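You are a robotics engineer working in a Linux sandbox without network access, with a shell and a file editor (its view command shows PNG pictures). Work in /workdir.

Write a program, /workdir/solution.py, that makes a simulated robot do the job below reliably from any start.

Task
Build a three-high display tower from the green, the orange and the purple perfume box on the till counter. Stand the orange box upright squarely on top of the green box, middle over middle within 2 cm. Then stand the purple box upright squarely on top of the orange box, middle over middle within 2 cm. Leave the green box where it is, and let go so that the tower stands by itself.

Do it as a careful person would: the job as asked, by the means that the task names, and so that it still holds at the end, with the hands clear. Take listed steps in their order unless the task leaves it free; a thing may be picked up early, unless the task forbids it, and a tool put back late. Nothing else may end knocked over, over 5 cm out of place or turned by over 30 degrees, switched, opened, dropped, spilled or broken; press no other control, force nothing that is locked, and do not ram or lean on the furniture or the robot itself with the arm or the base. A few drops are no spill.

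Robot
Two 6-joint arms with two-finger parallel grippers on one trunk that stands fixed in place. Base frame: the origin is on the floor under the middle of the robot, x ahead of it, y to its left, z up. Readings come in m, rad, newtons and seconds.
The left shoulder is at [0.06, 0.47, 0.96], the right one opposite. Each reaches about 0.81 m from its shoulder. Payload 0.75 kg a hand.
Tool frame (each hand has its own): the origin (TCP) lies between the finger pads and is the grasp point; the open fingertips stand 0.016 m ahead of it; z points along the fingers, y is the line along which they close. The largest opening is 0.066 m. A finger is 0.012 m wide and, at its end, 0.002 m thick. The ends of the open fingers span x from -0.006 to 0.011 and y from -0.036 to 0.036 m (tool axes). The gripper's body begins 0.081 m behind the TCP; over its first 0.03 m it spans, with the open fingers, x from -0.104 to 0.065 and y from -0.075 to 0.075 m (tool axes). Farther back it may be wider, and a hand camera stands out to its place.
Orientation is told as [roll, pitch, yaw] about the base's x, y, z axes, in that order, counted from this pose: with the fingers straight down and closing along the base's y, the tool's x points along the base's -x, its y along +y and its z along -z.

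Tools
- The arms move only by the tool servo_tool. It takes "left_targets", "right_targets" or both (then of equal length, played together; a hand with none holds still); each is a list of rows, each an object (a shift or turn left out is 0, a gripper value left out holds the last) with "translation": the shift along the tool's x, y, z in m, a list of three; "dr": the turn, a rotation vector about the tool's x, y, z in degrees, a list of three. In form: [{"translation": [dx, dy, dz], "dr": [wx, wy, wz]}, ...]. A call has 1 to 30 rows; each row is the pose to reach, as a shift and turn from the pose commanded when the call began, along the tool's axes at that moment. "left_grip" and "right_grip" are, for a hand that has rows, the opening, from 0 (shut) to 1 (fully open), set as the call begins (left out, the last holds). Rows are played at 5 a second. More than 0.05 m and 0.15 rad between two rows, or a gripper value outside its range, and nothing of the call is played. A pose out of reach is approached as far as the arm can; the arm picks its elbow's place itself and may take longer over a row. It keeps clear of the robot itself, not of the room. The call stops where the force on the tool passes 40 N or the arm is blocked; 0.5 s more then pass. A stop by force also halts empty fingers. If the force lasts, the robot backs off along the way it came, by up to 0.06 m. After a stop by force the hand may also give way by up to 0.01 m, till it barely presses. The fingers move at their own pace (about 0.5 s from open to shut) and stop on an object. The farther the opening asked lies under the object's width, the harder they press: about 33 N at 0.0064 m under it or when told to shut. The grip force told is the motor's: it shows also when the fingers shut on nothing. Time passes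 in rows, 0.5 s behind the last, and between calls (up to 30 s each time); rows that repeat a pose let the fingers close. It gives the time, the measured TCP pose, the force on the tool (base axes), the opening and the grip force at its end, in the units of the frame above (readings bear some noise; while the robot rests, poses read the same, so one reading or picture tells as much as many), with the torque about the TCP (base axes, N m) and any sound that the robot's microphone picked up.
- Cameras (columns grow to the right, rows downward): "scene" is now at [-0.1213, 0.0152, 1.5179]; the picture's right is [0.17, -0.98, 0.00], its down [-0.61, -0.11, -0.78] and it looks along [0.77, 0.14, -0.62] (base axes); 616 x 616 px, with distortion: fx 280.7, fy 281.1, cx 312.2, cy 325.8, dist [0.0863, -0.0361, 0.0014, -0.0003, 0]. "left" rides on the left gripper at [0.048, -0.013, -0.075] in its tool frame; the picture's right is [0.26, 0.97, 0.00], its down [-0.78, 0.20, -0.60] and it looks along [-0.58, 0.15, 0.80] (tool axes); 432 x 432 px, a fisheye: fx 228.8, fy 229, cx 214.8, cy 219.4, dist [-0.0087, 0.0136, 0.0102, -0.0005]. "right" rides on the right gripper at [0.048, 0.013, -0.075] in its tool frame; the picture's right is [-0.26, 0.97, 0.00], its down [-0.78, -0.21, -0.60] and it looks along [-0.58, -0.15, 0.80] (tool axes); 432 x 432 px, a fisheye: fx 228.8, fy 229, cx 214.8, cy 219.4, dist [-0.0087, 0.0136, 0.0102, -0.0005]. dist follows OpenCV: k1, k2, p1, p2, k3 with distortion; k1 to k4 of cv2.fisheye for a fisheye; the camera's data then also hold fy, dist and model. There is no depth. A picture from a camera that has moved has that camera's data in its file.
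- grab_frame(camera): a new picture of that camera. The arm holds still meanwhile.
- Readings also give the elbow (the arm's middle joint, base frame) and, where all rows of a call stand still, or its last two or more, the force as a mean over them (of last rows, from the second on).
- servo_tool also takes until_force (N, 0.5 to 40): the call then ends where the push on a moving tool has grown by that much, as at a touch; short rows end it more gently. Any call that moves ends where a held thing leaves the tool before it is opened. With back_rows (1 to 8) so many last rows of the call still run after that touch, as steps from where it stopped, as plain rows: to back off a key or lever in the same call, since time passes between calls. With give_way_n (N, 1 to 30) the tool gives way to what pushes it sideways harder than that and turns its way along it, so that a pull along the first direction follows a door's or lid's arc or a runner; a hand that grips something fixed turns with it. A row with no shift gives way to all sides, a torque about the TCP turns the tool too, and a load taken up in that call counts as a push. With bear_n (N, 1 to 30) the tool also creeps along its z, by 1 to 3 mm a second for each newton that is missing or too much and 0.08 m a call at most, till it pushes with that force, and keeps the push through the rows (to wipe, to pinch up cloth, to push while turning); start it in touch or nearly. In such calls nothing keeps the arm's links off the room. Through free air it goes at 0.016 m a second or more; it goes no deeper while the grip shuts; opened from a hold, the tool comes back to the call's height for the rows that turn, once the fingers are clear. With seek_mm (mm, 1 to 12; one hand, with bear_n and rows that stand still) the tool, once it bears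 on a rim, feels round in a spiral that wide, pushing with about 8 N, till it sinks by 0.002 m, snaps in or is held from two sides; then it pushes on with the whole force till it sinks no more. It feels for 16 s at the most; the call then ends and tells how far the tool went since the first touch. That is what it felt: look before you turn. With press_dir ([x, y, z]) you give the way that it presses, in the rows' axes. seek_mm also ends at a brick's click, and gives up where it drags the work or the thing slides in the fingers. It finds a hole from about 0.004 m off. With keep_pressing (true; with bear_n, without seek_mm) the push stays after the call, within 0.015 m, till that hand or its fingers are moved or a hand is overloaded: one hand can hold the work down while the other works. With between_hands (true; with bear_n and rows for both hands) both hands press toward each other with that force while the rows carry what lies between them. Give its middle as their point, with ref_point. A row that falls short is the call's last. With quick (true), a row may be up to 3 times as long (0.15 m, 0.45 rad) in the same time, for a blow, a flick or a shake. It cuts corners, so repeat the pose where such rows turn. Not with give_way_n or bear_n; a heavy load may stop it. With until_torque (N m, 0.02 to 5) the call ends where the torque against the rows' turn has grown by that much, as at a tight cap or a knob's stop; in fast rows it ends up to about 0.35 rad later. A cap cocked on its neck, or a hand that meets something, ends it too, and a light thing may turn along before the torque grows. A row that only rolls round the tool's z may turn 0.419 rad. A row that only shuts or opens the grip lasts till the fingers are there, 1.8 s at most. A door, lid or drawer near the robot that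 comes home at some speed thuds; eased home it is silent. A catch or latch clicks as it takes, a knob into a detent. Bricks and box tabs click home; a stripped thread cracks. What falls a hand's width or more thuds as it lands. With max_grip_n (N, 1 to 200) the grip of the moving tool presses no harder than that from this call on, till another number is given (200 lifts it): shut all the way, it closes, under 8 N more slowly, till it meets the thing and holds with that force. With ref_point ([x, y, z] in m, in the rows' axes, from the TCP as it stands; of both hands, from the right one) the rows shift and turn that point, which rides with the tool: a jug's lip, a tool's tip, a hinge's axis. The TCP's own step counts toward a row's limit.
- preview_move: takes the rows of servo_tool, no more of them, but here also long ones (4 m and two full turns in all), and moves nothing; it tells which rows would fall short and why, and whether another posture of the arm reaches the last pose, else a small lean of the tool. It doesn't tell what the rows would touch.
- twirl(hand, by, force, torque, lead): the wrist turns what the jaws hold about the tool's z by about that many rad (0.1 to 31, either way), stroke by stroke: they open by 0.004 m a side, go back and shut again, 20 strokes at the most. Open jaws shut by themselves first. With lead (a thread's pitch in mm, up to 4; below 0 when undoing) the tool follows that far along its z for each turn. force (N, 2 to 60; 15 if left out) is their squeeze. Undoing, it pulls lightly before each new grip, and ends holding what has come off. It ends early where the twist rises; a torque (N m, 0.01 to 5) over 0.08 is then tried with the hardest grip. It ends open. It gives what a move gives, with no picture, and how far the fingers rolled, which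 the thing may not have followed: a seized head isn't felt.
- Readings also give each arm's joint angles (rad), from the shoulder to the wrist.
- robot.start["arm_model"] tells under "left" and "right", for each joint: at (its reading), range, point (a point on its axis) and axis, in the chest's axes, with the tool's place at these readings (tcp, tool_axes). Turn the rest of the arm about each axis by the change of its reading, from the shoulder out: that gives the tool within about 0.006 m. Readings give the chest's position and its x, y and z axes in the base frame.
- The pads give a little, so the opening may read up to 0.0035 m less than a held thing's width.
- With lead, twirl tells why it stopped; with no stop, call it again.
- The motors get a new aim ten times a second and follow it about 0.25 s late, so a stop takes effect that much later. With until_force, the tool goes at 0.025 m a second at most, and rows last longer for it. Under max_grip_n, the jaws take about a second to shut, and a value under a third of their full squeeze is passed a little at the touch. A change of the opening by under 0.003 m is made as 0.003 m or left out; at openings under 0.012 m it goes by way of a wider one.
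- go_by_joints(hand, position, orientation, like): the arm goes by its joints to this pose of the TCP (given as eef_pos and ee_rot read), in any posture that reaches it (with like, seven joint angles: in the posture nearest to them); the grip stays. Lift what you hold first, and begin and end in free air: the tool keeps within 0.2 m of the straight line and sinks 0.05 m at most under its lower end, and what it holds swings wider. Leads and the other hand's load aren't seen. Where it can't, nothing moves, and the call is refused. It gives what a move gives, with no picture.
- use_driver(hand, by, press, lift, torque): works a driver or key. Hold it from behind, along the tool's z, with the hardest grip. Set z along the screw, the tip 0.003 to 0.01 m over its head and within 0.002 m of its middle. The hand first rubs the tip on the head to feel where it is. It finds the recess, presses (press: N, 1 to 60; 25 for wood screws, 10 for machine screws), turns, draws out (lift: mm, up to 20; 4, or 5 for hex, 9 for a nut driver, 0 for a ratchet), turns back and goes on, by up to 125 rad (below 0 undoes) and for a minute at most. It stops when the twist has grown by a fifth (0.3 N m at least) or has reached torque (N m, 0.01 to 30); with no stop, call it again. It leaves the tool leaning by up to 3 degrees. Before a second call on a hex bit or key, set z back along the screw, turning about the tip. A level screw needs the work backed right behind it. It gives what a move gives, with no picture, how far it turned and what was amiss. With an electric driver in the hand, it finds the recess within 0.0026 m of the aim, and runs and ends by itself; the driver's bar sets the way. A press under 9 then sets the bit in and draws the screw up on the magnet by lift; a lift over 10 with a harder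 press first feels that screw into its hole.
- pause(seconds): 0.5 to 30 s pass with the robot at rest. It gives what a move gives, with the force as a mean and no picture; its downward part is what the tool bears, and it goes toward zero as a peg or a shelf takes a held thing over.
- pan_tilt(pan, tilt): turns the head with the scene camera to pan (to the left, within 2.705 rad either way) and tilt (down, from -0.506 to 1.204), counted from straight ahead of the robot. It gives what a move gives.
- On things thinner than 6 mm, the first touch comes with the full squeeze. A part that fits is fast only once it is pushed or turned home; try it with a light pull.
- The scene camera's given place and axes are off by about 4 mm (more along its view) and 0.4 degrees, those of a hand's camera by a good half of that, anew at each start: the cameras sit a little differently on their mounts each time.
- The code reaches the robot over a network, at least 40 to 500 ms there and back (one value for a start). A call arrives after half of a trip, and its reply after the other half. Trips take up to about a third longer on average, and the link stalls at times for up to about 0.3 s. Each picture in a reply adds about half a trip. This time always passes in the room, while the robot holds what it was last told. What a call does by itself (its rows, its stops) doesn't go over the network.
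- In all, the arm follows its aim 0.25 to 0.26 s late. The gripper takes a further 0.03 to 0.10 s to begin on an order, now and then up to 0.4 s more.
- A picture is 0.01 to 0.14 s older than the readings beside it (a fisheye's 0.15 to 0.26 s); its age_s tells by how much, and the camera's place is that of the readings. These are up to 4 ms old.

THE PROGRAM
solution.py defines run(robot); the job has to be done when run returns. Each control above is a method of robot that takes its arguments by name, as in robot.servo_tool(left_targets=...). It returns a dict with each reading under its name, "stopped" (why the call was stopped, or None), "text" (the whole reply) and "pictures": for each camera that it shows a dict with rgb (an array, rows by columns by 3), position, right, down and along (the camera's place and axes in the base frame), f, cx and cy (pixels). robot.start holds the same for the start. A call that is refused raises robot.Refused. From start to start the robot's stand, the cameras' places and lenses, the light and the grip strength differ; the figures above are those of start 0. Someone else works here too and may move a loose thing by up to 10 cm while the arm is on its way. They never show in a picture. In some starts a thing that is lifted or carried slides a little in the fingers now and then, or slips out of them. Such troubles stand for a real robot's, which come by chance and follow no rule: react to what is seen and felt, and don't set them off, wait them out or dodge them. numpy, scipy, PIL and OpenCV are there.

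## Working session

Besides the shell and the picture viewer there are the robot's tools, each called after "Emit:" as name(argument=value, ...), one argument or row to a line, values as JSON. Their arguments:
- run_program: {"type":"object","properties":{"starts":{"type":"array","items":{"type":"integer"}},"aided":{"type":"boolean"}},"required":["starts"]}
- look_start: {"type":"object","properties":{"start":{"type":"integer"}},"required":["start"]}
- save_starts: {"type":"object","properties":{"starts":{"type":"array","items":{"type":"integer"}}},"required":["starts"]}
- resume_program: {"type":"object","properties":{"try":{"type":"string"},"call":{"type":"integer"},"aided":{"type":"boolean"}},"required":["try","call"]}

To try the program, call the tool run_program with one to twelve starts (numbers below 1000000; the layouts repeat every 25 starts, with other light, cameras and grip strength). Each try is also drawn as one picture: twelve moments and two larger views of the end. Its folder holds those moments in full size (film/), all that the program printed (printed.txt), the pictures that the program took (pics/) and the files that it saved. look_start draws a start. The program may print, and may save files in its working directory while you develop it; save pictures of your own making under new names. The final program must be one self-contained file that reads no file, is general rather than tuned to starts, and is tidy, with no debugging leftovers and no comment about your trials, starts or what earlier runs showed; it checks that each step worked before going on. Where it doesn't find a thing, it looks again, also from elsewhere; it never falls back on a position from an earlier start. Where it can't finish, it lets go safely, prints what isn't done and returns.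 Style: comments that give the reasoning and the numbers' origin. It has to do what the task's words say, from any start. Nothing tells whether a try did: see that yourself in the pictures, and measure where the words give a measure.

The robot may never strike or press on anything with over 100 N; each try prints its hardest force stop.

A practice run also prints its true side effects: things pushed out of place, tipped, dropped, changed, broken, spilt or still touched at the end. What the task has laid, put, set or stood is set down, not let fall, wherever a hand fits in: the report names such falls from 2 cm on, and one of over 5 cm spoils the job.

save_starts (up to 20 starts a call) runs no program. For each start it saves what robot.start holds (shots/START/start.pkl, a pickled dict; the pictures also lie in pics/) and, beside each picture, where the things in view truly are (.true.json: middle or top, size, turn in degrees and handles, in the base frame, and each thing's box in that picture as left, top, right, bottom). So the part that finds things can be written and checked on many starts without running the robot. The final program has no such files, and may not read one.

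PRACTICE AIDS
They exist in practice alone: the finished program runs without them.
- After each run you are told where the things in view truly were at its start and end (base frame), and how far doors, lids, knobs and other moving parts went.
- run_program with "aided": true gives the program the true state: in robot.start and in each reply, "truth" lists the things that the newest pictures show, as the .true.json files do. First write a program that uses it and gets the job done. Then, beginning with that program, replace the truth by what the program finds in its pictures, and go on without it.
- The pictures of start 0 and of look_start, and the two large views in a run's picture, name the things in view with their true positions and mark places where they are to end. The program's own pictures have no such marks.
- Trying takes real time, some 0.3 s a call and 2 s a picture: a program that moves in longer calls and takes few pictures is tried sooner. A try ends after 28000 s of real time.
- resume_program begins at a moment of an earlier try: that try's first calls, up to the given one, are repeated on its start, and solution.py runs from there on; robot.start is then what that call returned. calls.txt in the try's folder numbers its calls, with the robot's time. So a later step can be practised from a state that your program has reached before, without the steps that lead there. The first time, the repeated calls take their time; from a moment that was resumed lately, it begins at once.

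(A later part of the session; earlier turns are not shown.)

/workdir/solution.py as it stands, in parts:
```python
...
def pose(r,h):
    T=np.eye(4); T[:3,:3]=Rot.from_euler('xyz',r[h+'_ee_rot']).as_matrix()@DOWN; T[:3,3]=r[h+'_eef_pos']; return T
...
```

View /workdir/dev/m1.png

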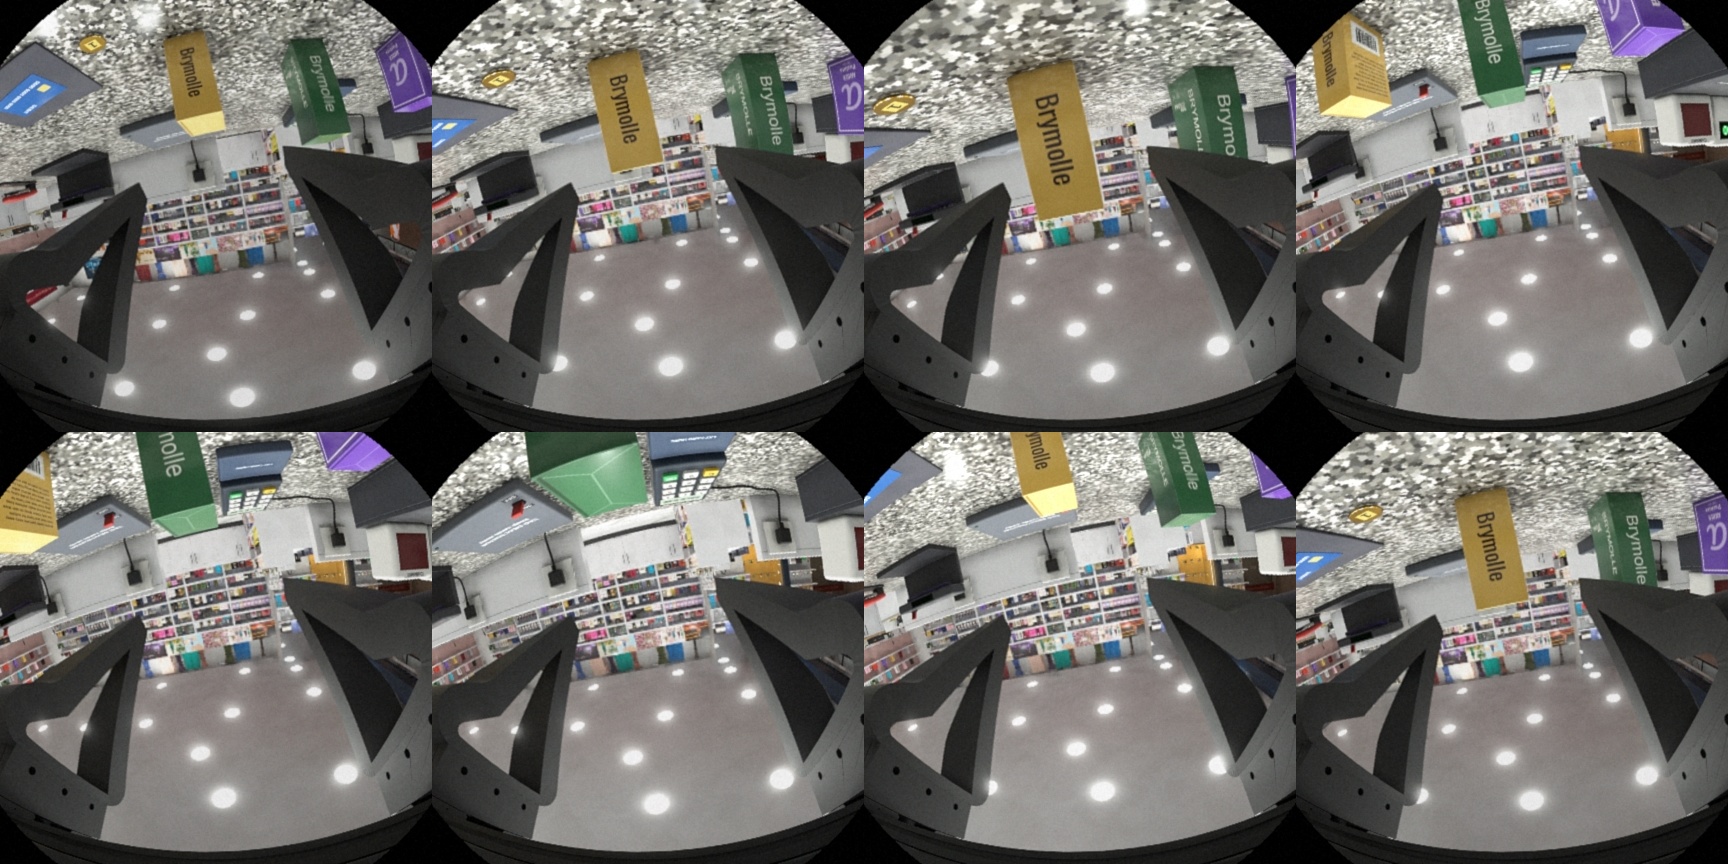

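View /workdir/runs/003_start0/film.png

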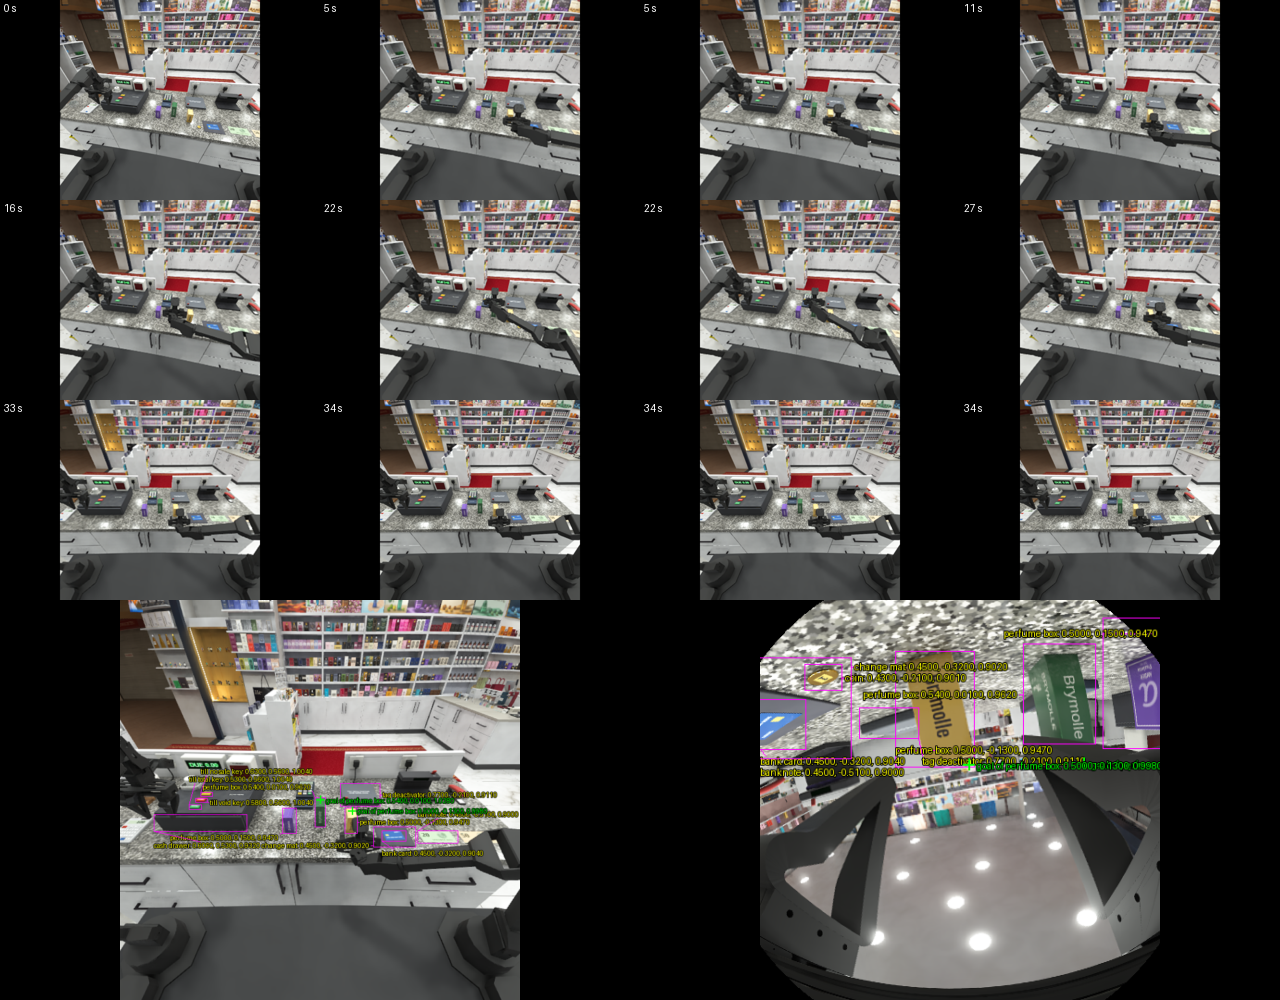

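```bash
cd /workdir; cat > dev/col.py <<'E'
import pickle,json,cv2,numpy as np
np.set_printoptions(precision=2,suppress=True,linewidth=200)
import itertools
C=np.array(list(itertools.product((-.5,.5),repeat=3)))
res={0:[],1:[],2:[]}; wb=[]
for s in range(40):
    d=pickle.load(open(f'shots/{s}/start.pkl','rb')); p=d['pictures']['scene']
    t=[th for th in json.load(open(f'shots/{s}/pics/000_scene.true.json'))['things'] if 'perf' in th['name']]
    im=p['rgb'].astype(np.float32)
    m=im.mean(2); ok=(m>50)&(m<220)
    g=np.median(im[ok]/m[ok][:,None],0); wb.append(g); im=im/g
    hsv=cv2.cvtColor(cv2.GaussianBlur(im,(0,0),.7)/255,cv2.COLOR_RGB2HSV)
    R=np.array([p['right'],p['down'],p['along']])
    for i,th in enumerate(t):
        X=(C*th['size']+th['centre']-p['position'])@R.T
        uv=cv2.projectPoints(X,np.zeros(3),np.zeros(3),np.array([[p['f'],0,p['cx']],[0,p['fy'],p['cy']],[0,0,1]]),p['dist'])[0][:,0]
        mk=np.zeros(m.shape,np.uint8); cv2.fillConvexPoly(mk,cv2.convexHull(uv.round().astype(np.int32)),1)
        mk=cv2.erode(mk,np.ones((7,7)))>0
        res[i].append(np.percentile(hsv[mk],[15,50,85],axis=0).T.ravel())
print('wb',np.min(wb,0),np.max(wb,0))
for i in res: print(i,'\n',np.percentile(res[i],[0,10,50,90,100],axis=0))
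E
python3 dev/col.py; python3 -c "
import pickle,cv2,numpy as np
L=pickle.load(open('runs/003_start0/log.pkl','rb'))
ims=[r['pictures']['right']['rgb'] for n,k,r in L if 'right' in r['pictures']]
a=ims[2].astype(np.float32)
o=np.clip(((a[...,0]+a[...,1])/2-a[...,2])*2+40,0,255).astype(np.uint8)
x=cv2.resize(ims[2][40:240,110:290,::-1],None,fx=4,fy=4,interpolation=cv2.INTER_NEAREST)
y=cv2.resize(cv2.cvtColor(o[40:240,110:290],cv2.COLOR_GRAY2BGR),None,fx=4,fy=4,interpolation=cv2.INTER_NEAREST)
cv2.imwrite('dev/m1.png',np.hstack([x,y]))
m=np.mean([i.mean(2) for i in ims],0)
yy,xx=np.mgrid[:432,:432]
r=np.hypot(xx-214.8,yy-219.4)
print([ (k,int(m[(r>=k)&(r<k+2)&(yy<200)].mean())) for k in range(230,262,2)])
"
```

```text
wb [0.95 0.97 0.96] [1.05 1.02 1.07]
0 
 [[ 38.47  39.59  41.88   0.03   0.34   0.54   0.34   0.45   0.78]
 [ 38.72  39.87  45.19   0.07   0.37   0.55   0.38   0.51   0.9 ]
 [ 39.1   40.55  52.27   0.27   0.49   0.56   0.45   0.6    0.99]
 [ 39.87  41.64  71.57   0.4    0.52   0.57   0.52   0.68   1.02]
 [ 40.38  43.58 214.36   0.42   0.54   0.57   0.57   0.74   1.05]]
1 
 [[104.17 126.92 133.03   0.07   0.24   0.32   0.21   0.24   0.46]
 [121.33 128.18 133.85   0.17   0.28   0.34   0.23   0.28   0.5 ]
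 [125.49 130.02 134.78   0.21   0.33   0.39   0.27   0.34   0.58]
 [127.81 131.85 135.4    0.23   0.34   0.4    0.3    0.4    0.65]
 [128.59 133.6  136.49   0.25   0.36   0.41   0.33   0.43   0.69]]
2 
 [[258.65 259.94 261.12   0.18   0.34   0.46   0.29   0.37   0.63]
 [259.21 260.33 261.62   0.24   0.39   0.48   0.34   0.42   0.73]
 [260.53 261.49 262.71   0.3    0.46   0.5    0.42   0.52   0.83]
 [261.21 262.11 263.45   0.38   0.49   0.52   0.47   0.61   0.89]
 [261.67 262.29 264.08   0.4    0.5    0.52   0.51   0.71   0.99]]
[(230, 141), (232, 140), (234, 142), (236, 142), (238, 140), (240, 139), (242, 140), (244, 141), (246, 139), (248, 140), (250, 140), (252, 141), (254, 142), (256, 144), (258, 143), (260, 143)]
```

View /workdir/dev/m1.png

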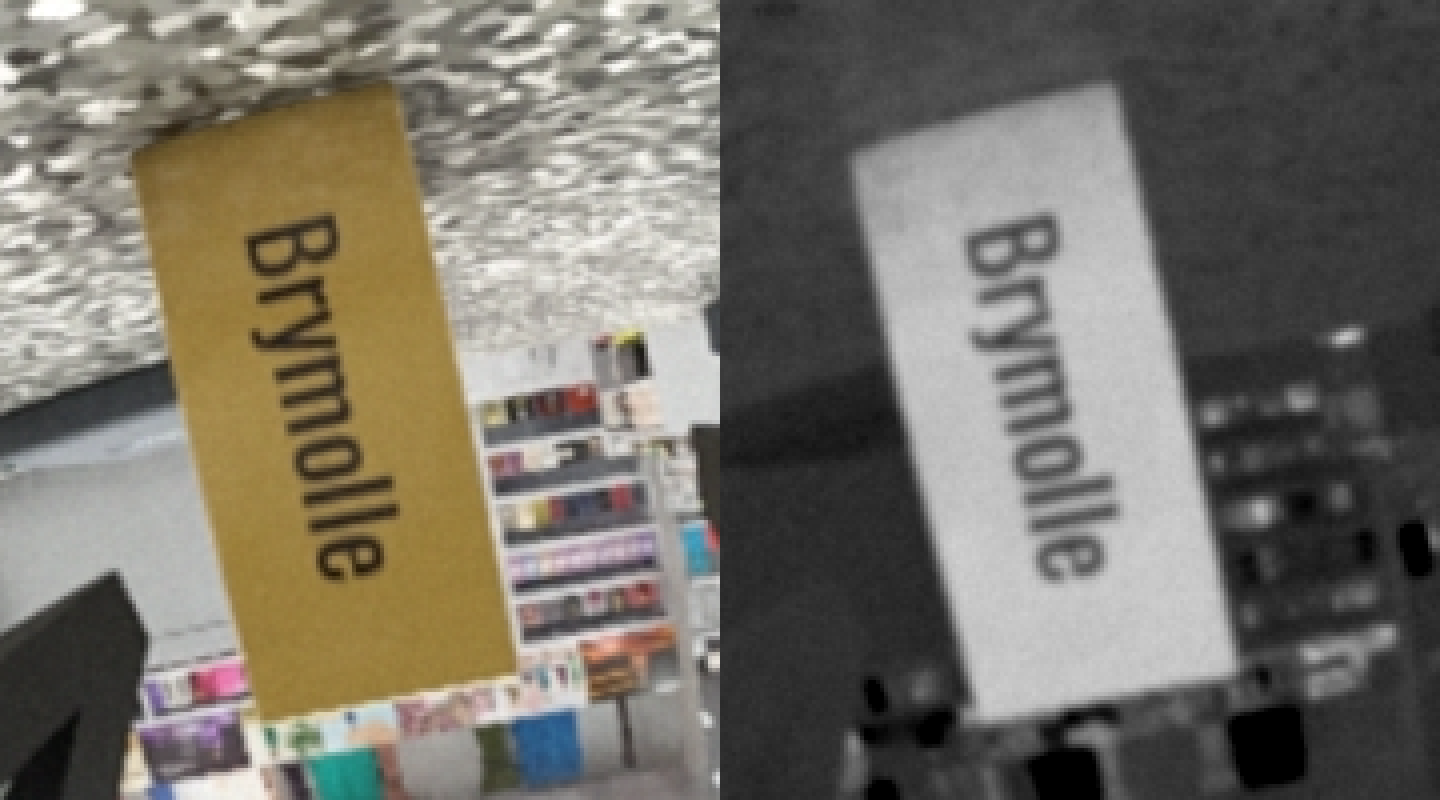

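```bash
cd /workdir; cat > dev/vis.py <<'E'
import itertools
import cv2
import numpy as np
from scipy import ndimage
from scipy.spatial.transform import Rotation

SIZE = {"green": np.array([0.070, 0.042, 0.125]), "orange": np.array([0.070, 0.042, 0.095]), "purple": np.array([0.070, 0.042, 0.095])}
HUE = {"green": 130.0, "orange": 41.0, "purple": 261.0}
MIN_SATURATION = {"green": 0.13, "orange": 0.17, "purple": 0.16}
CORNERS = np.array(list(itertools.product((-0.5, 0.5), repeat=3)))
DOWN=np.diag([-1.,1,-1])
def frame(position=(0, 0, 0), turn=(0, 0, 0)):
    T = np.eye(4); T[:3, :3] = cv2.Rodrigues(np.array(turn, float))[0]; T[:3, 3] = position
    return T
inv=np.linalg.inv
def apply(T, points): return np.asarray(points) @ T[:3, :3].T + T[:3, 3]
def rotvec(R): return Rotation.from_matrix(R[:3,:3]).as_rotvec()
def nudged(T, d):
    N = frame(T[:3, 3] + d[:3], d[3:6]); N[:3, :3] = N[:3, :3] @ T[:3, :3]; return N
def gap(A, B): return np.r_[B[:3, 3] - A[:3, 3], rotvec(B[:3, :3] @ A[:3, :3].T)]
def read_pose(r,h):
    T=np.eye(4); T[:3,:3]=Rotation.from_euler('xyz',r[h+'_ee_rot']).as_matrix()@DOWN; T[:3,3]=r[h+'_eef_pos']; return T
def fmt(d): return '['+' '.join(f'{v*1e3:5.1f}' for v in d[:3])+' |'+' '.join(f'{np.degrees(v):5.1f}' for v in d[3:])+']'

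class View:
    def __init__(self, pic):
        self.pic = pic
        self.pose = np.eye(4)
        self.pose[:3, :3] = Rotation.from_matrix(np.array([pic["right"], pic["down"], pic["along"]]).T).as_matrix()
        self.pose[:3, 3] = pic["position"]
        self.fisheye = pic.get("model") == "fisheye"
        rgb = np.asarray(pic["rgb"], np.float32)
        grey = rgb.mean(2)
        plain = (grey > 50) & (grey < 220) & (np.ptp(rgb, axis=2) < 0.25 * grey)
        rgb = rgb / np.median(rgb[plain] / grey[plain][:, None], axis=0)
        rgb = cv2.GaussianBlur(rgb, (0, 0), 0.6)
        self.grey = rgb.mean(2)
        a = rgb[..., 0] - (rgb[..., 1] + rgb[..., 2]) / 2
        b = (rgb[..., 1] - rgb[..., 2]) * 0.866
        self.tint, self.mask = {}, {}
        for c, hue in HUE.items():
            cos, sin = np.cos(np.radians(hue)), np.sin(np.radians(hue))
            along, across = a * cos + b * sin, b * cos - a * sin
            self.tint[c] = along.astype(np.float32)
            m = (along > 4+MIN_SATURATION[c] * rgb.max(2)*.9) & (np.abs(across) < 0.42 * along)
            self.mask[c] = ndimage.binary_fill_holes(m).astype(np.float32)
        self.free = np.zeros(grey.shape, np.float32); self.free[1:-1, 1:-1] = 1
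        if self.fisheye:
            v, u = np.indices(grey.shape)
            self.free[np.hypot(u - pic["cx"], v - pic["cy"]) > 258] = 0

    def project(self, X):
        p, k = self.pic, self.pic["dist"]
        x, y, z = X.T
        if self.fisheye:
            r = np.maximum(np.hypot(x, y), 1e-9)
            t = np.minimum(np.arctan2(r, z), 1.6)
            s = t * (1 + k[0] * t**2 + k[1] * t**4 + k[2] * t**6 + k[3] * t**8) / r
            u, v = x * s, y * s
        else:
            x, y = x / np.maximum(z, 1e-3), y / np.maximum(z, 1e-3)
            r2 = np.minimum(x * x + y * y, 2.5)
            s = 1 + k[0] * r2 + k[1] * r2**2 + k[4] * r2**3
            u = x * s + 2 * k[2] * x * y + k[3] * (r2 + 2 * x * x)
            v = y * s + k[2] * (r2 + 2 * y * y) + 2 * k[3] * x * y
        return np.stack([p["cx"] + p["f"] * u, p["cy"] + p["fy"] * v], -1)

def sample(image, uv):
    return ndimage.map_coordinates(image, [uv[..., 1], uv[..., 0]], order=1)

def outline(size, T, spacing):
    eye = inv(T)[:3, 3]
    pts, dirs, ids = [], [], []
    for axis in range(3):
        i, j = (axis + 1) % 3, (axis + 2) % 3
        for si, sj in itertools.product((-1, 1), repeat=2):
            if (si * eye[i] > size[i] / 2) == (sj * eye[j] > size[j] / 2):
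                continue
            n = max(4, int(size[axis] / spacing))
            P = np.zeros((n, 3))
            P[:, axis] = ((np.arange(n) + 1) / (n + 1) - 0.5) * size[axis]
            P[:, i], P[:, j] = si * size[i] / 2, sj * size[j] / 2
            pts.append(P); dirs.append(np.tile(np.eye(3)[axis], (n, 1)))
    return np.vstack(pts), np.vstack(dirs)

def hidden_by(size, T, X):
    """Which of the camera-frame points X lie behind the box."""
    back = inv(T); eye = back[:3, 3]
    ray = apply(back, X) - eye
    ray[np.abs(ray) < 1e-9] = 1e-9
    t1, t2 = (-size / 2 - eye) / ray, (size / 2 - eye) / ray
    enter, leave = np.minimum(t1, t2).max(1), np.maximum(t1, t2).min(1)
    return (enter < leave) & (enter < 1) & (leave > 0)

def match_edges(view, c, poses, reach):
    T = poses[c]
    px = np.linalg.norm(T[:3, 3]) / view.pic["f"]
    P, D = outline(SIZE[c], T, max(0.002, 2.5 * px))
    X = apply(T, P)
    uv = view.project(X)
    tangent = view.project(apply(T, P + 1e-4 * D)) - uv
    tangent /= np.maximum(np.linalg.norm(tangent, axis=1, keepdims=True), 1e-12)
    normal = tangent[:, ::-1] * [1, -1]
    normal *= np.sign(np.sum(normal * (uv - view.project(apply(T, 0.99 * P))), 1))[:, None]
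    seen = np.ones(len(P), bool)
    for s in (-3, 0, 3):
        seen &= sample(view.free, uv + s * normal) > 0.99
    for other, To in poses.items():
        if other != c:
            seen &= ~hidden_by(SIZE[other] + 0.003, To, X)
    P, uv, normal, tangent = P[seen], uv[seen], normal[seen], tangent[seen]
    steps = np.arange(-reach - 3, reach + 3.1, 0.5)
    line = uv[:, None] + steps[None, :, None] * normal[:, None]
    free = sample(view.free, line)
    mask = sample(view.mask[c], line)
    rows = np.arange(len(P))
    if reach > 3:
        score = np.cumsum((mask - 0.4) * free, 1)
        best = score.argmax(1)
        offset = steps[best]
        found = (best > 3) & (best < len(steps) - 4) & (free[rows, np.minimum(best + 3, len(steps) - 1)] > 0.99)
    else:
        tint = sum(sample(view.tint[c], line + s * tangent[:, None]) for s in (-1, 0, 1)) / 3
        fall = -ndimage.gaussian_filter1d(tint, 1.6, axis=1, order=1, mode="nearest")
        best = fall[:, 5:-5].argmax(1) + 5
        l, m, r = (fall[rows, best + s] for s in (-1, 0, 1))
        offset = steps[best] + 0.25 * np.clip((r - l) / np.maximum(2 * m - l - r, 1e-6), -1, 1)
        inner, outer = tint[rows, best - 5], tint[rows, best + 5]
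        found = (m >= l) & (m >= r) & (mask[rows, best - 5] > 0.5) & (outer < 0.6 * inner)
    return P[found], (uv + offset[:, None] * normal)[found], normal[found], len(P)

def fit(view, place, sigma, start=None, reaches=(14, 14, 8, 8, 5, 3, 3, 2, 2)):
    sigma = np.asarray(sigma, float)
    q = np.zeros(len(sigma)) if start is None else np.array(start, float)
    for reach in reaches:
        poses = place(q)
        edges = {c: match_edges(view, c, poses, reach) for c in poses}
        def misses(q):
            poses = place(q)
            return [np.sum((view.project(apply(poses[c], P)) - uv) * n, 1) for c, (P, uv, n, _) in edges.items()]
        for _ in range(3):
            r = np.concatenate(misses(q))
            J = np.stack([(np.concatenate(misses(q + 1e-5 * e)) - r) / 1e-5 for e in np.eye(len(q))], 1)
            scale = max(0.5, reach / 4)
            w = 1 / (1 + (r / scale) ** 2) / (2*scale) ** 2
            H = J.T @ (J * w[:, None]) + np.diag(sigma ** -2.0)
            q = q - np.linalg.solve(H, J.T @ (w * r) + q / sigma**2)
    quality = {c: (int(np.sum(np.abs(r) < 1.2)), edges[c][3], round(float(np.median(np.abs(r))),2) if len(r) else 0, round(float(np.median(r)),2) if len(r) else 0) for c, r in zip(edges, misses(q))}
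    return q, np.sqrt(np.diag(inv(H))), quality

def draw(view, poses, k=2, flip=True):
    im = cv2.resize(np.ascontiguousarray(view.pic['rgb'][:, :, ::-1]), None, fx=k, fy=k, interpolation=cv2.INTER_CUBIC)
    for c, T in poses.items():
        P, D = outline(SIZE[c], T, 0.002)
        for u, v in view.project(apply(T, P)):
            cv2.circle(im, (int(round((u + .5) * k - .5)), int(round((v + .5) * k - .5))), 1 if k>1 else 0, (0, 0, 255), -1)
    return im[::-1, ::-1] if flip and view.fisheye else im
E
cat > dev/t1.py <<'E'
import pickle,sys,json,time
from vis import *
for f in sys.argv[1:]:
  L=pickle.load(open(f,'rb'))
  B={'orange':frame([.5,-.13,.9475]),'green':frame([.54,.01,.9625]),'purple':frame([.5,.15,.9475])}
  ims=[]
  for n,k,r in L:
    if 'left_eef_pos' in r: last=r
    for h in ('left','right'):
      if h in r['pictures']:
        v=View(r['pictures'][h]); T=read_pose(last,h); M=inv(T)@v.pose
        place=lambda q:{c:inv(nudged(T,q)@M)@B[c] for c in B}
        t=time.time()
        q,s,ql=fit(v,place,[.02]*3+[.1]*3,reaches=(30,30,14,14,8,8,5,3,3,2,2))
        print(fmt(q),fmt(s),list(ql.values()),round(time.time()-t,2))
        ims.append(draw(v,place(q))[400:])
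  cv2.imwrite('dev/m1.png',np.vstack([np.hstack(ims[i:i+2]) for i in (0,2,4)]))
E
python3 dev/t1.py runs/003_start0/log.pkl
```

```text
[ -5.6  11.0   7.7 | -2.0  -1.3   1.8] [  0.8   0.6   1.2 |  0.1   0.4   0.2] [(142, 142, 0.15, -0.12), (102, 136, 0.29, 0.2), (53, 53, 0.18, 0.15)] 0.06
[ -6.1  10.9   5.7 | -2.0  -0.7   2.2] [  0.6   0.3   0.6 |  0.1   0.3   0.1] [(114, 114, 0.14, -0.07), (90, 150, 0.23, 0.19), (46, 46, 0.13, 0.07)] 0.06
[ -6.1  10.7   4.8 | -2.2  -0.7   2.3] [  0.3   0.1   0.4 |  0.1   0.3   0.1] [(136, 136, 0.14, -0.07), (96, 174, 0.26, 0.23), (23, 23, 0.1, -0.01)] 0.06
[ -6.4   8.8   5.5 | -1.9  -2.2   1.7] [  0.7   0.4   0.5 |  0.1   0.2   0.1] [(104, 104, 0.34, 0.34), (130, 131, 0.38, 0.38), (61, 61, 0.13, 0.03)] 0.06
[ -4.4   7.4   6.6 | -2.0  -1.8   2.0] [  0.8   0.3   0.5 |  0.1   0.3   0.1] [(62, 62, 0.17, 0.08), (119, 133, 0.44, 0.44), (41, 41, 0.1, 0.01)] 0.05
[ -6.6   7.0   7.9 | -2.1  -1.8   1.9] [  0.6   0.9   0.4 |  0.7   0.3   0.2] [(0, 0, 0, 0), (105, 105, 0.06, -0.01), (0, 0, 0, 0)] 0.04
[ -9.0  12.0   7.4 | -2.3  -1.5   1.3] [  1.0   0.8   1.2 |  0.1   0.4   0.2] [(98, 103, 0.31, -0.29), (92, 106, 0.18, 0.01), (21, 21, 0.08, -0.02)] 0.05
[ -5.9  10.7   5.6 | -2.0  -0.8   2.2] [  0.6   0.3   0.6 |  0.1   0.3   0.1] [(114, 114, 0.09, -0.03), (91, 150, 0.19, 0.17), (47, 47, 0.17, 0.08)] 0.06
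```

View /workdir/dev/m1.png

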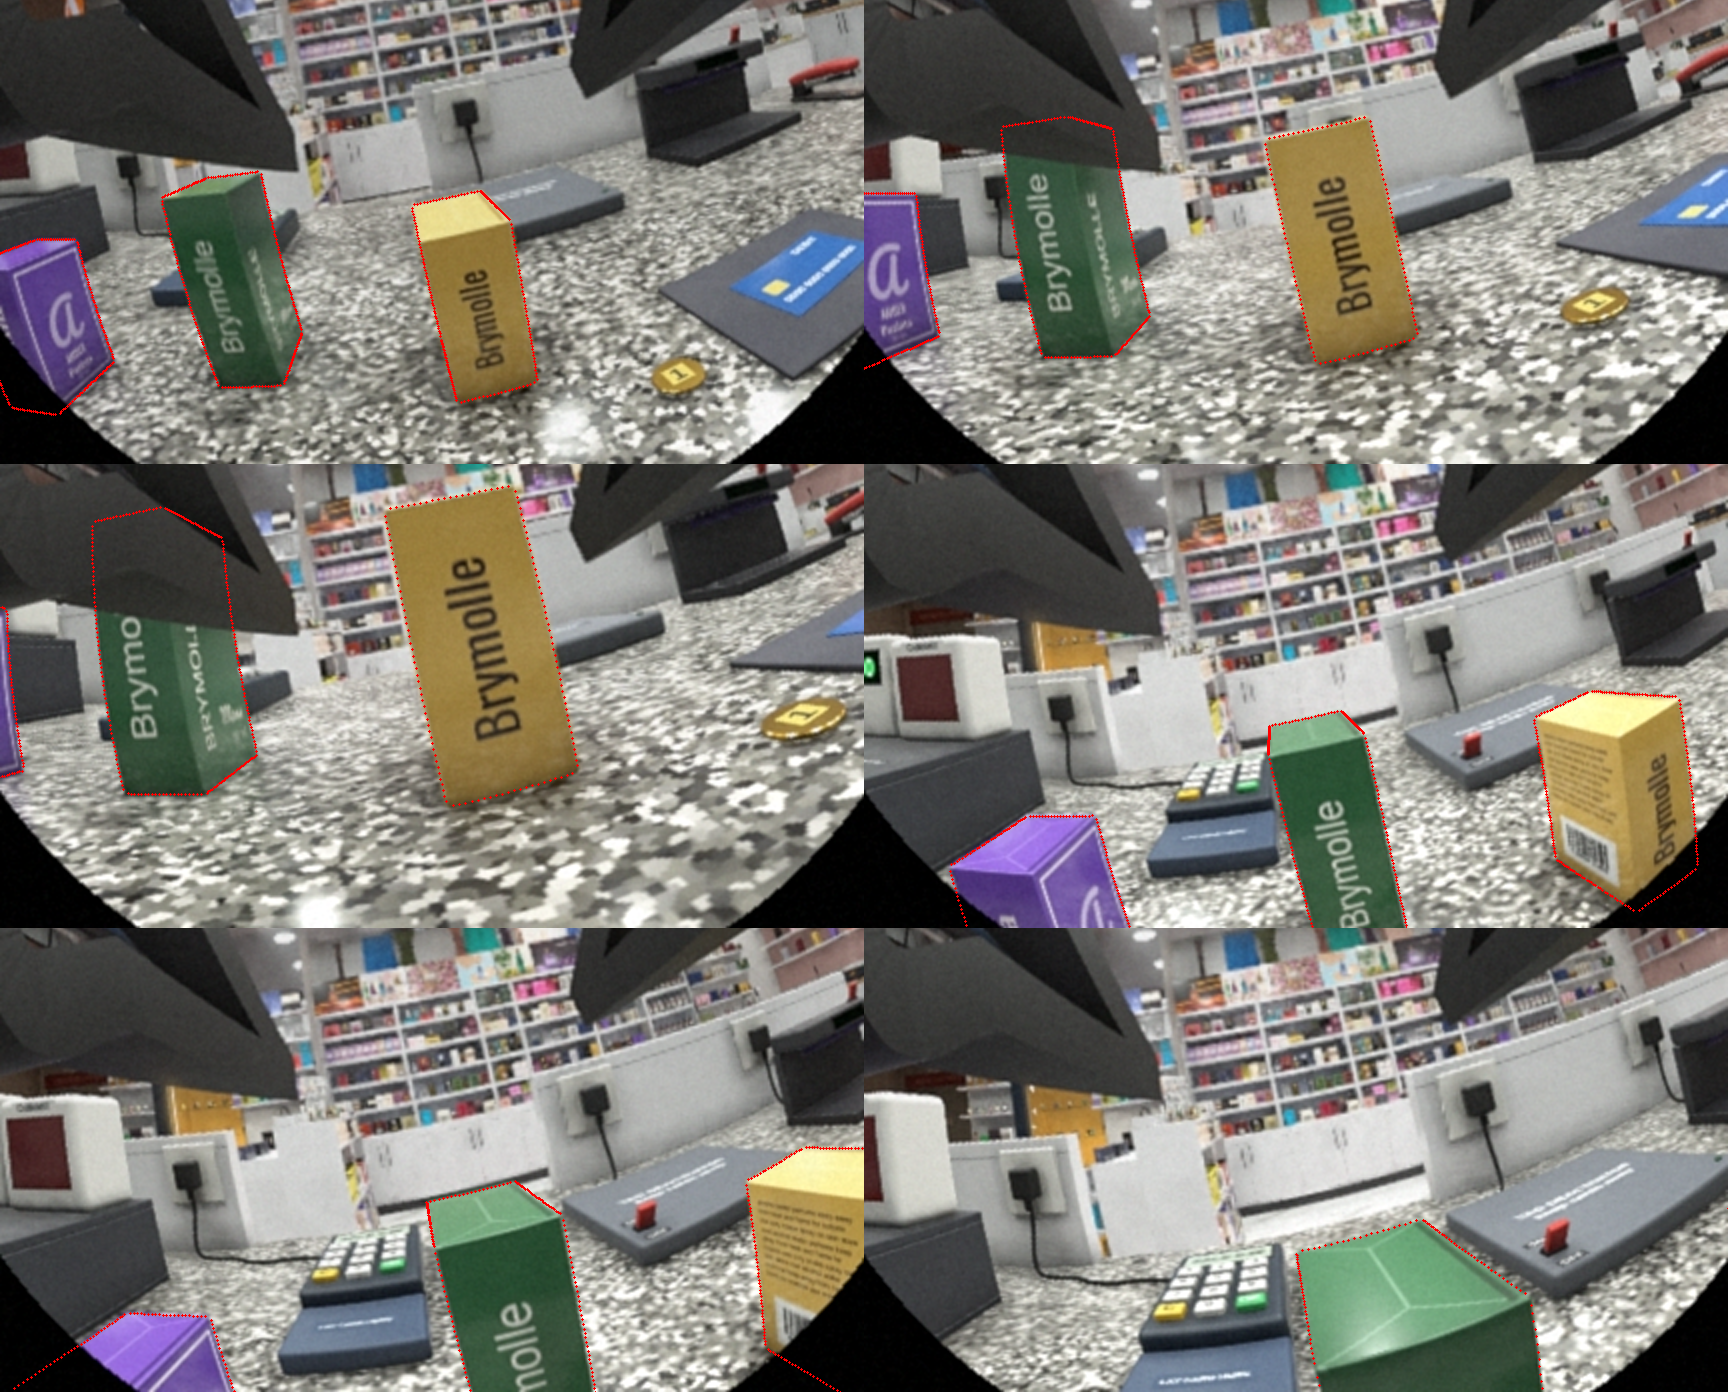

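```bash
cd /workdir; cat > dev/kin.py <<'E'
from vis import *
class Arm:
    def __init__(s,start,h):
        m=start['arm_model'][h]; use=[0,1,3,4,5,6]; s.use=use
        s.at=np.array(m['at'])[use]; s.rng=np.array(m['range'])[use]
        s.pt=np.array(m['point'])[use]+start['chest position']; s.ax=np.array(m['axis'])[use]; s.ax/=np.linalg.norm(s.ax,axis=1)[:,None]
        s.T=frame(np.array(m['tcp'])+start['chest position'],rotvec(np.array(m['tool_axes']).T))
    def fk(s,q):
        T=np.eye(4); A=[];P=[]
        for p,a,d in zip(s.pt,s.ax,q-s.at):
            A.append(T[:3,:3]@a);P.append(apply(T,p))
            T=T@frame(p,a*d)@frame(-p)
        T=T@s.T; A=np.array(A)
        return T,np.vstack([np.cross(A,T[:3,3]-P).T,A.T])
    def ik(s,T,q):
        q=np.array(q,float)
        for _ in range(30):
            F,J=s.fk(q); q+=np.linalg.solve(J.T@J+1e-7*np.eye(6),J.T@gap(F,T))
        return q
E
cat > dev/t2.py <<'E'
import pickle,sys
from kin import *
np.set_printoptions(precision=1,suppress=True,linewidth=200,sign=' ',floatmode='fixed')
st=pickle.load(open('shots/0/start.pkl','rb')); h='right'; A=Arm(st,h)
L=pickle.load(open('runs/003_start0/log.pkl','rb'))
B={'orange':frame([.5,-.13,.9475]),'green':frame([.54,.01,.9625]),'purple':frame([.5,.15,.9475])}
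C=read_pose(st,h); qp=A.at
for n,k,r in L:
    if n=='servo_tool':
        row=k[h+'_targets'][-1]; C=C@frame(row['translation'],np.radians(row['dr']))
        q=np.array(r[h+'_joint angles'])[A.use]; last=r
        print('cmd-q',(A.ik(C,q)-q)*1e3,'moved',((q-qp)*1e3).astype(int),'fk',np.abs(gap(A.fk(q)[0],read_pose(r,h))[:3]).max().round(4)); qp=q
    if h in r['pictures']:
        v=View(r['pictures'][h]); T=read_pose(last,h); M=inv(T)@v.pose
        place=lambda q:{c:inv(nudged(T,q)@M)@B[c] for c in B}
        e,s,ql=fit(v,place,[.02]*3+[.1]*3,reaches=(30,30,14,14,8,8,5,3,3,2,2))
        print('     true-q',(A.ik(nudged(T,e),q)-q)*1e3,'M',fmt(np.r_[M[:3,3],rotvec(M)]))
ims=[]
for h in ('left','right'):
    v=View(st['pictures'][h]) if h=='left' else v
    M=inv(read_pose(st,h))@View(st['pictures'][h]).pose
    im=draw(v,{},flip=False).copy()
    F=np.array([(x,y,z) for z,xs,ys in [(.017,(-.007,.012),(-.001,.004)),(-.025,(-.022,.020),(-.001,.028)),(-.08,(-.04,.028),(-.001,.045))] for x in xs for y in ys])
    for sg in (1,-1):
        P=(F+[0,.033,0])*[1,sg,1]
        for i,j in itertools.combinations(range(12),2):
            if j-i==4 or (i//4==j//4 and (i^j) in (1,2)):
                for u,w in v.project(apply(inv(M),np.linspace(P[i],P[j],20))): cv2.circle(im,(int(u*2),int(w*2)),1,(0,0,255),-1)
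    ims.append(im)
cv2.imwrite('dev/m1.png',np.hstack(ims))
E
python3 dev/t2.py
```

```text
cmd-q [  3.3  10.5 -20.9  -3.8   7.6   4.4] moved [ 1208   390   265 -1131  -799  1686] fk 0.0004
cmd-q [  2.9   4.5 -17.3   4.6   7.7   1.8] moved [  5  16 -23 -14   6   6] fk 0.0003
cmd-q [  0.4  -1.1 -11.2  12.2  -2.0  -3.3] moved [ 0  0 -4  4 10  0] fk 0.0001
     true-q [ 28.5  14.9 -32.7 -14.5  25.6 -38.9] M [ 47.1  12.4 -75.1 |-25.6 -33.5 100.8]
cmd-q [ -3.5   0.8  13.4 -10.6  -9.1  17.9] moved [ -10  133  131 -312  -38  377] fk 0.0004
cmd-q [-0.3  1.3  7.4 -2.2 -5.0  6.7] moved [ -8   2  30 -31  -8  32] fk 0.0004
cmd-q [ 1.3  1.8  1.7  5.8 -1.6 -3.6] moved [ 0  0  0  0  0  0] fk 0.0003
     true-q [ 24.1   1.6 -15.7  -7.8   4.3 -46.5] M [ 47.1  12.7 -75.3 |-25.4 -33.5 100.8]
cmd-q [  1.6   2.8 -11.9  -2.3  -8.7   4.1] moved [-96  94 -34 -67 -68  36] fk 0.0003
cmd-q [  3.1  -1.1 -10.8   1.8  -7.7   4.1] moved [  0   4 -14 -14  -9  10] fk 0.0002
cmd-q [ 4.9 -5.5 -8.9  4.9 -3.7  3.1] moved [ 0  0  0  0 -5  0] fk 0.0
     true-q [ 22.7   0.8 -11.2  -7.7   4.8 -45.5] M [ 46.8  12.7 -75.4 |-25.5 -33.4 100.8]
cmd-q [  3.7   2.7 -27.2   7.0  12.2  -9.9] moved [ 156  188 -731  322  234 -565] fk 0.0002
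cmd-q [  2.7  -1.4 -20.9   7.5   9.8 -14.8] moved [  1  12 -20   2  14  -4] fk 0.0004
cmd-q [ 1.9 -5.9 -7.3  4.6  4.0 -2.3] moved [  0   0  -5   2   5 -16] fk 0.0003
     true-q [ 20.9  11.2 -11.5 -40.7   3.5 -20.6] M [ 47.0  12.7 -75.3 |-25.5 -33.4 100.8]
cmd-q [ -7.1   6.4 -24.6   6.3 -10.8  -4.7] moved [ -78   95 -161   29  -45  -96] fk 0.0005
cmd-q [ -6.6   2.5 -17.9   8.0  -8.3  -0.0] moved [ -8  16 -23   0 -16  -6] fk 0.0005
cmd-q [-5.0 -6.6 -6.6  7.3 -8.1  5.1] moved [ 0  5 -5  0  0  0] fk 0.0003
     true-q [ 13.3   2.0  -5.5 -29.9 -10.2 -29.9] M [ 47.0  12.8 -75.4 |-25.5 -33.5 100.8]
cmd-q [ -1.9  -1.6 -18.1  10.8  -6.3  -5.0] moved [-119  157 -283   76  -54 -171] fk 0.0007
cmd-q [ -0.3  -6.2 -12.3   5.4  -2.0  -2.7] moved [  0   6 -12   6  -3  -7] fk 0.0009
cmd-q [  1.4 -11.9  -1.0  -0.6   0.4   2.2] moved [ 0  0  0  0  0 -2] fk 0.0009
     true-q [ 17.6  -7.6   5.0 -32.4 -11.9 -26.6] M [ 47.2  12.6 -75.5 |-25.5 -33.5 100.8]
cmd-q [  7.8 -38.0  12.3   0.4   5.1   6.1] moved [ 141 -685 1120 -205   -1  490] fk 0.0004
cmd-q [  3.0 -39.3   6.7   1.9   0.3  -2.3] moved [ 10 -27  18   0   6  11] fk 0.0004
cmd-q [ -1.9 -36.5   0.6   3.9  -5.2  -9.9] moved [ 0 -1  0  0  2  0] fk 0.0005
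     true-q [ 36.6  15.3 -30.0 -15.9  33.2 -39.4] M [ 47.0  12.7 -74.9 |-25.5 -33.6 100.8]
cmd-q [ 1.7  8.7 -1.4 -1.0 -7.0  1.8] moved [  -6   91  151 -141  -52  301] fk 0.0005
cmd-q [ 3.8  4.8 -6.6  5.6 -8.6 -3.2] moved [  0  47   2 -10  -2  15] fk 0.0007
cmd-q [  4.0  -2.8 -12.5   6.7  -3.0   1.3] moved [ 2  4  0  6 -4 -9] fk 0.0002
     true-q [ 22.5   2.2 -16.8  -7.2   5.6 -46.6] M [ 47.2  12.8 -75.4 |-25.5 -33.4 100.8]
cmd-q [  5.2  -8.8 -11.6   1.2   1.9   7.5] moved [ 0  0 -6  6  0 -2] fk 0.0004
```

View /workdir/dev/m1.png

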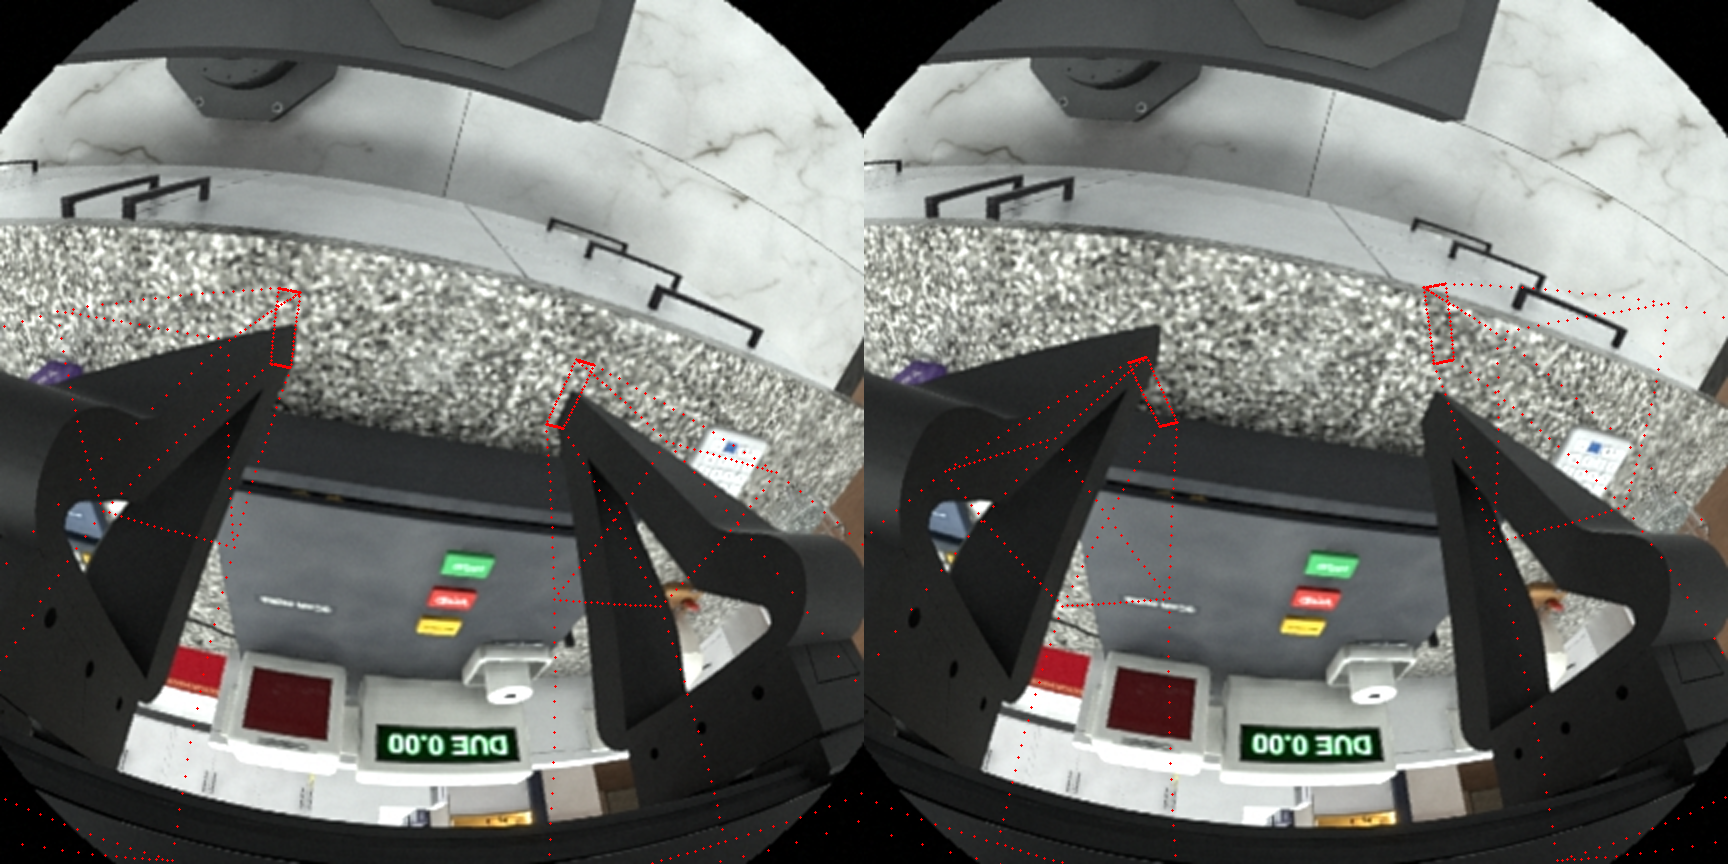

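```bash
cd /workdir; (cat dev/vis.py; tail -n +2 dev/kin.py; cat <<'E'
import pickle
np.set_printoptions(precision=0,suppress=True,linewidth=200,sign=' ',floatmode='fixed')
def mk(p,phi,yaw=0):
    T=np.eye(4); T[:3,:3]=Rotation.from_euler('xyz',[0,np.radians(phi-90),np.radians(yaw)]).as_matrix()@DOWN; T[:3,3]=p; return T
def run(robot):
    for h,sg in (('right',-1),('left',1)):
        p=[.3,.47*sg,1.2]
        robot.go_by_joints(hand=h,position=p,orientation=[0,0,0])
    for h,sg in (('right',-1),('left',1)):
        A=Arm(robot.start,h)
        r=robot.go_by_joints(hand=h,position=[.45,.14*sg,1.12],orientation=[0,np.radians(-70),0])
        S={'C':mk([.45,.14*sg,1.12],20),'q':np.array(r[h+'_joint angles'])[A.use]}
        S['qc']=A.ik(S['C'],S['q']); print(h,r['t'],r[h+'_joint angles'],(S['qc']-S['q'])*1e3)
        def go(qc,n,tag):
            rows=[]
            for i in range(1,n+1):
                T=A.fk(S['qc']+(qc-S['qc'])*i/n)[0]; D=inv(S['C'])@T
                rows.append({'translation':list(D[:3,3]),'dr':list(np.degrees(rotvec(D)))})
            r=robot.servo_tool(**{h+'_targets':rows}); q=np.array(r[h+'_joint angles'])[A.use]
            P=read_pose(r,h)
            print(f'{tag:6s} lead',(qc-q)*1e3,'moved',(q-S['q'])*1e3,'r %.4f'%np.linalg.norm(P[:3,3]-.2*P[:3,2]-[.06,.47*sg,.96]),r[h+'_contact_force'],r['stopped'] or '')
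            S.update(C=T,q=q,qc=qc)
        for T in (mk([.45,.14*sg,1.12],20),mk([.52,0,1.17],12)):
            q0=A.ik(T,S['q']); go(q0,10,'to')
            d=np.array([1,1,-1,1,1,1])*.001
            for k,n in ((-70,3),(0,3),(0,2),(6,1),(12,1),(-10,1),(-30,1),(-50,1),(-56,1),(-62,1)):
                go(q0+k*d,n,str(k))
        for e in (.6,.5,.4,.3,.5):
            q=q0.copy(); q[1]-=(e-q[2])/2; q[2]=e; go(q,4,'e%.1f'%e)
        robot.go_by_joints(hand=h,position=[.3,.47*sg,1.2],orientation=[0,0,0])
E
) > solution.py
```

```text
(no output)
```

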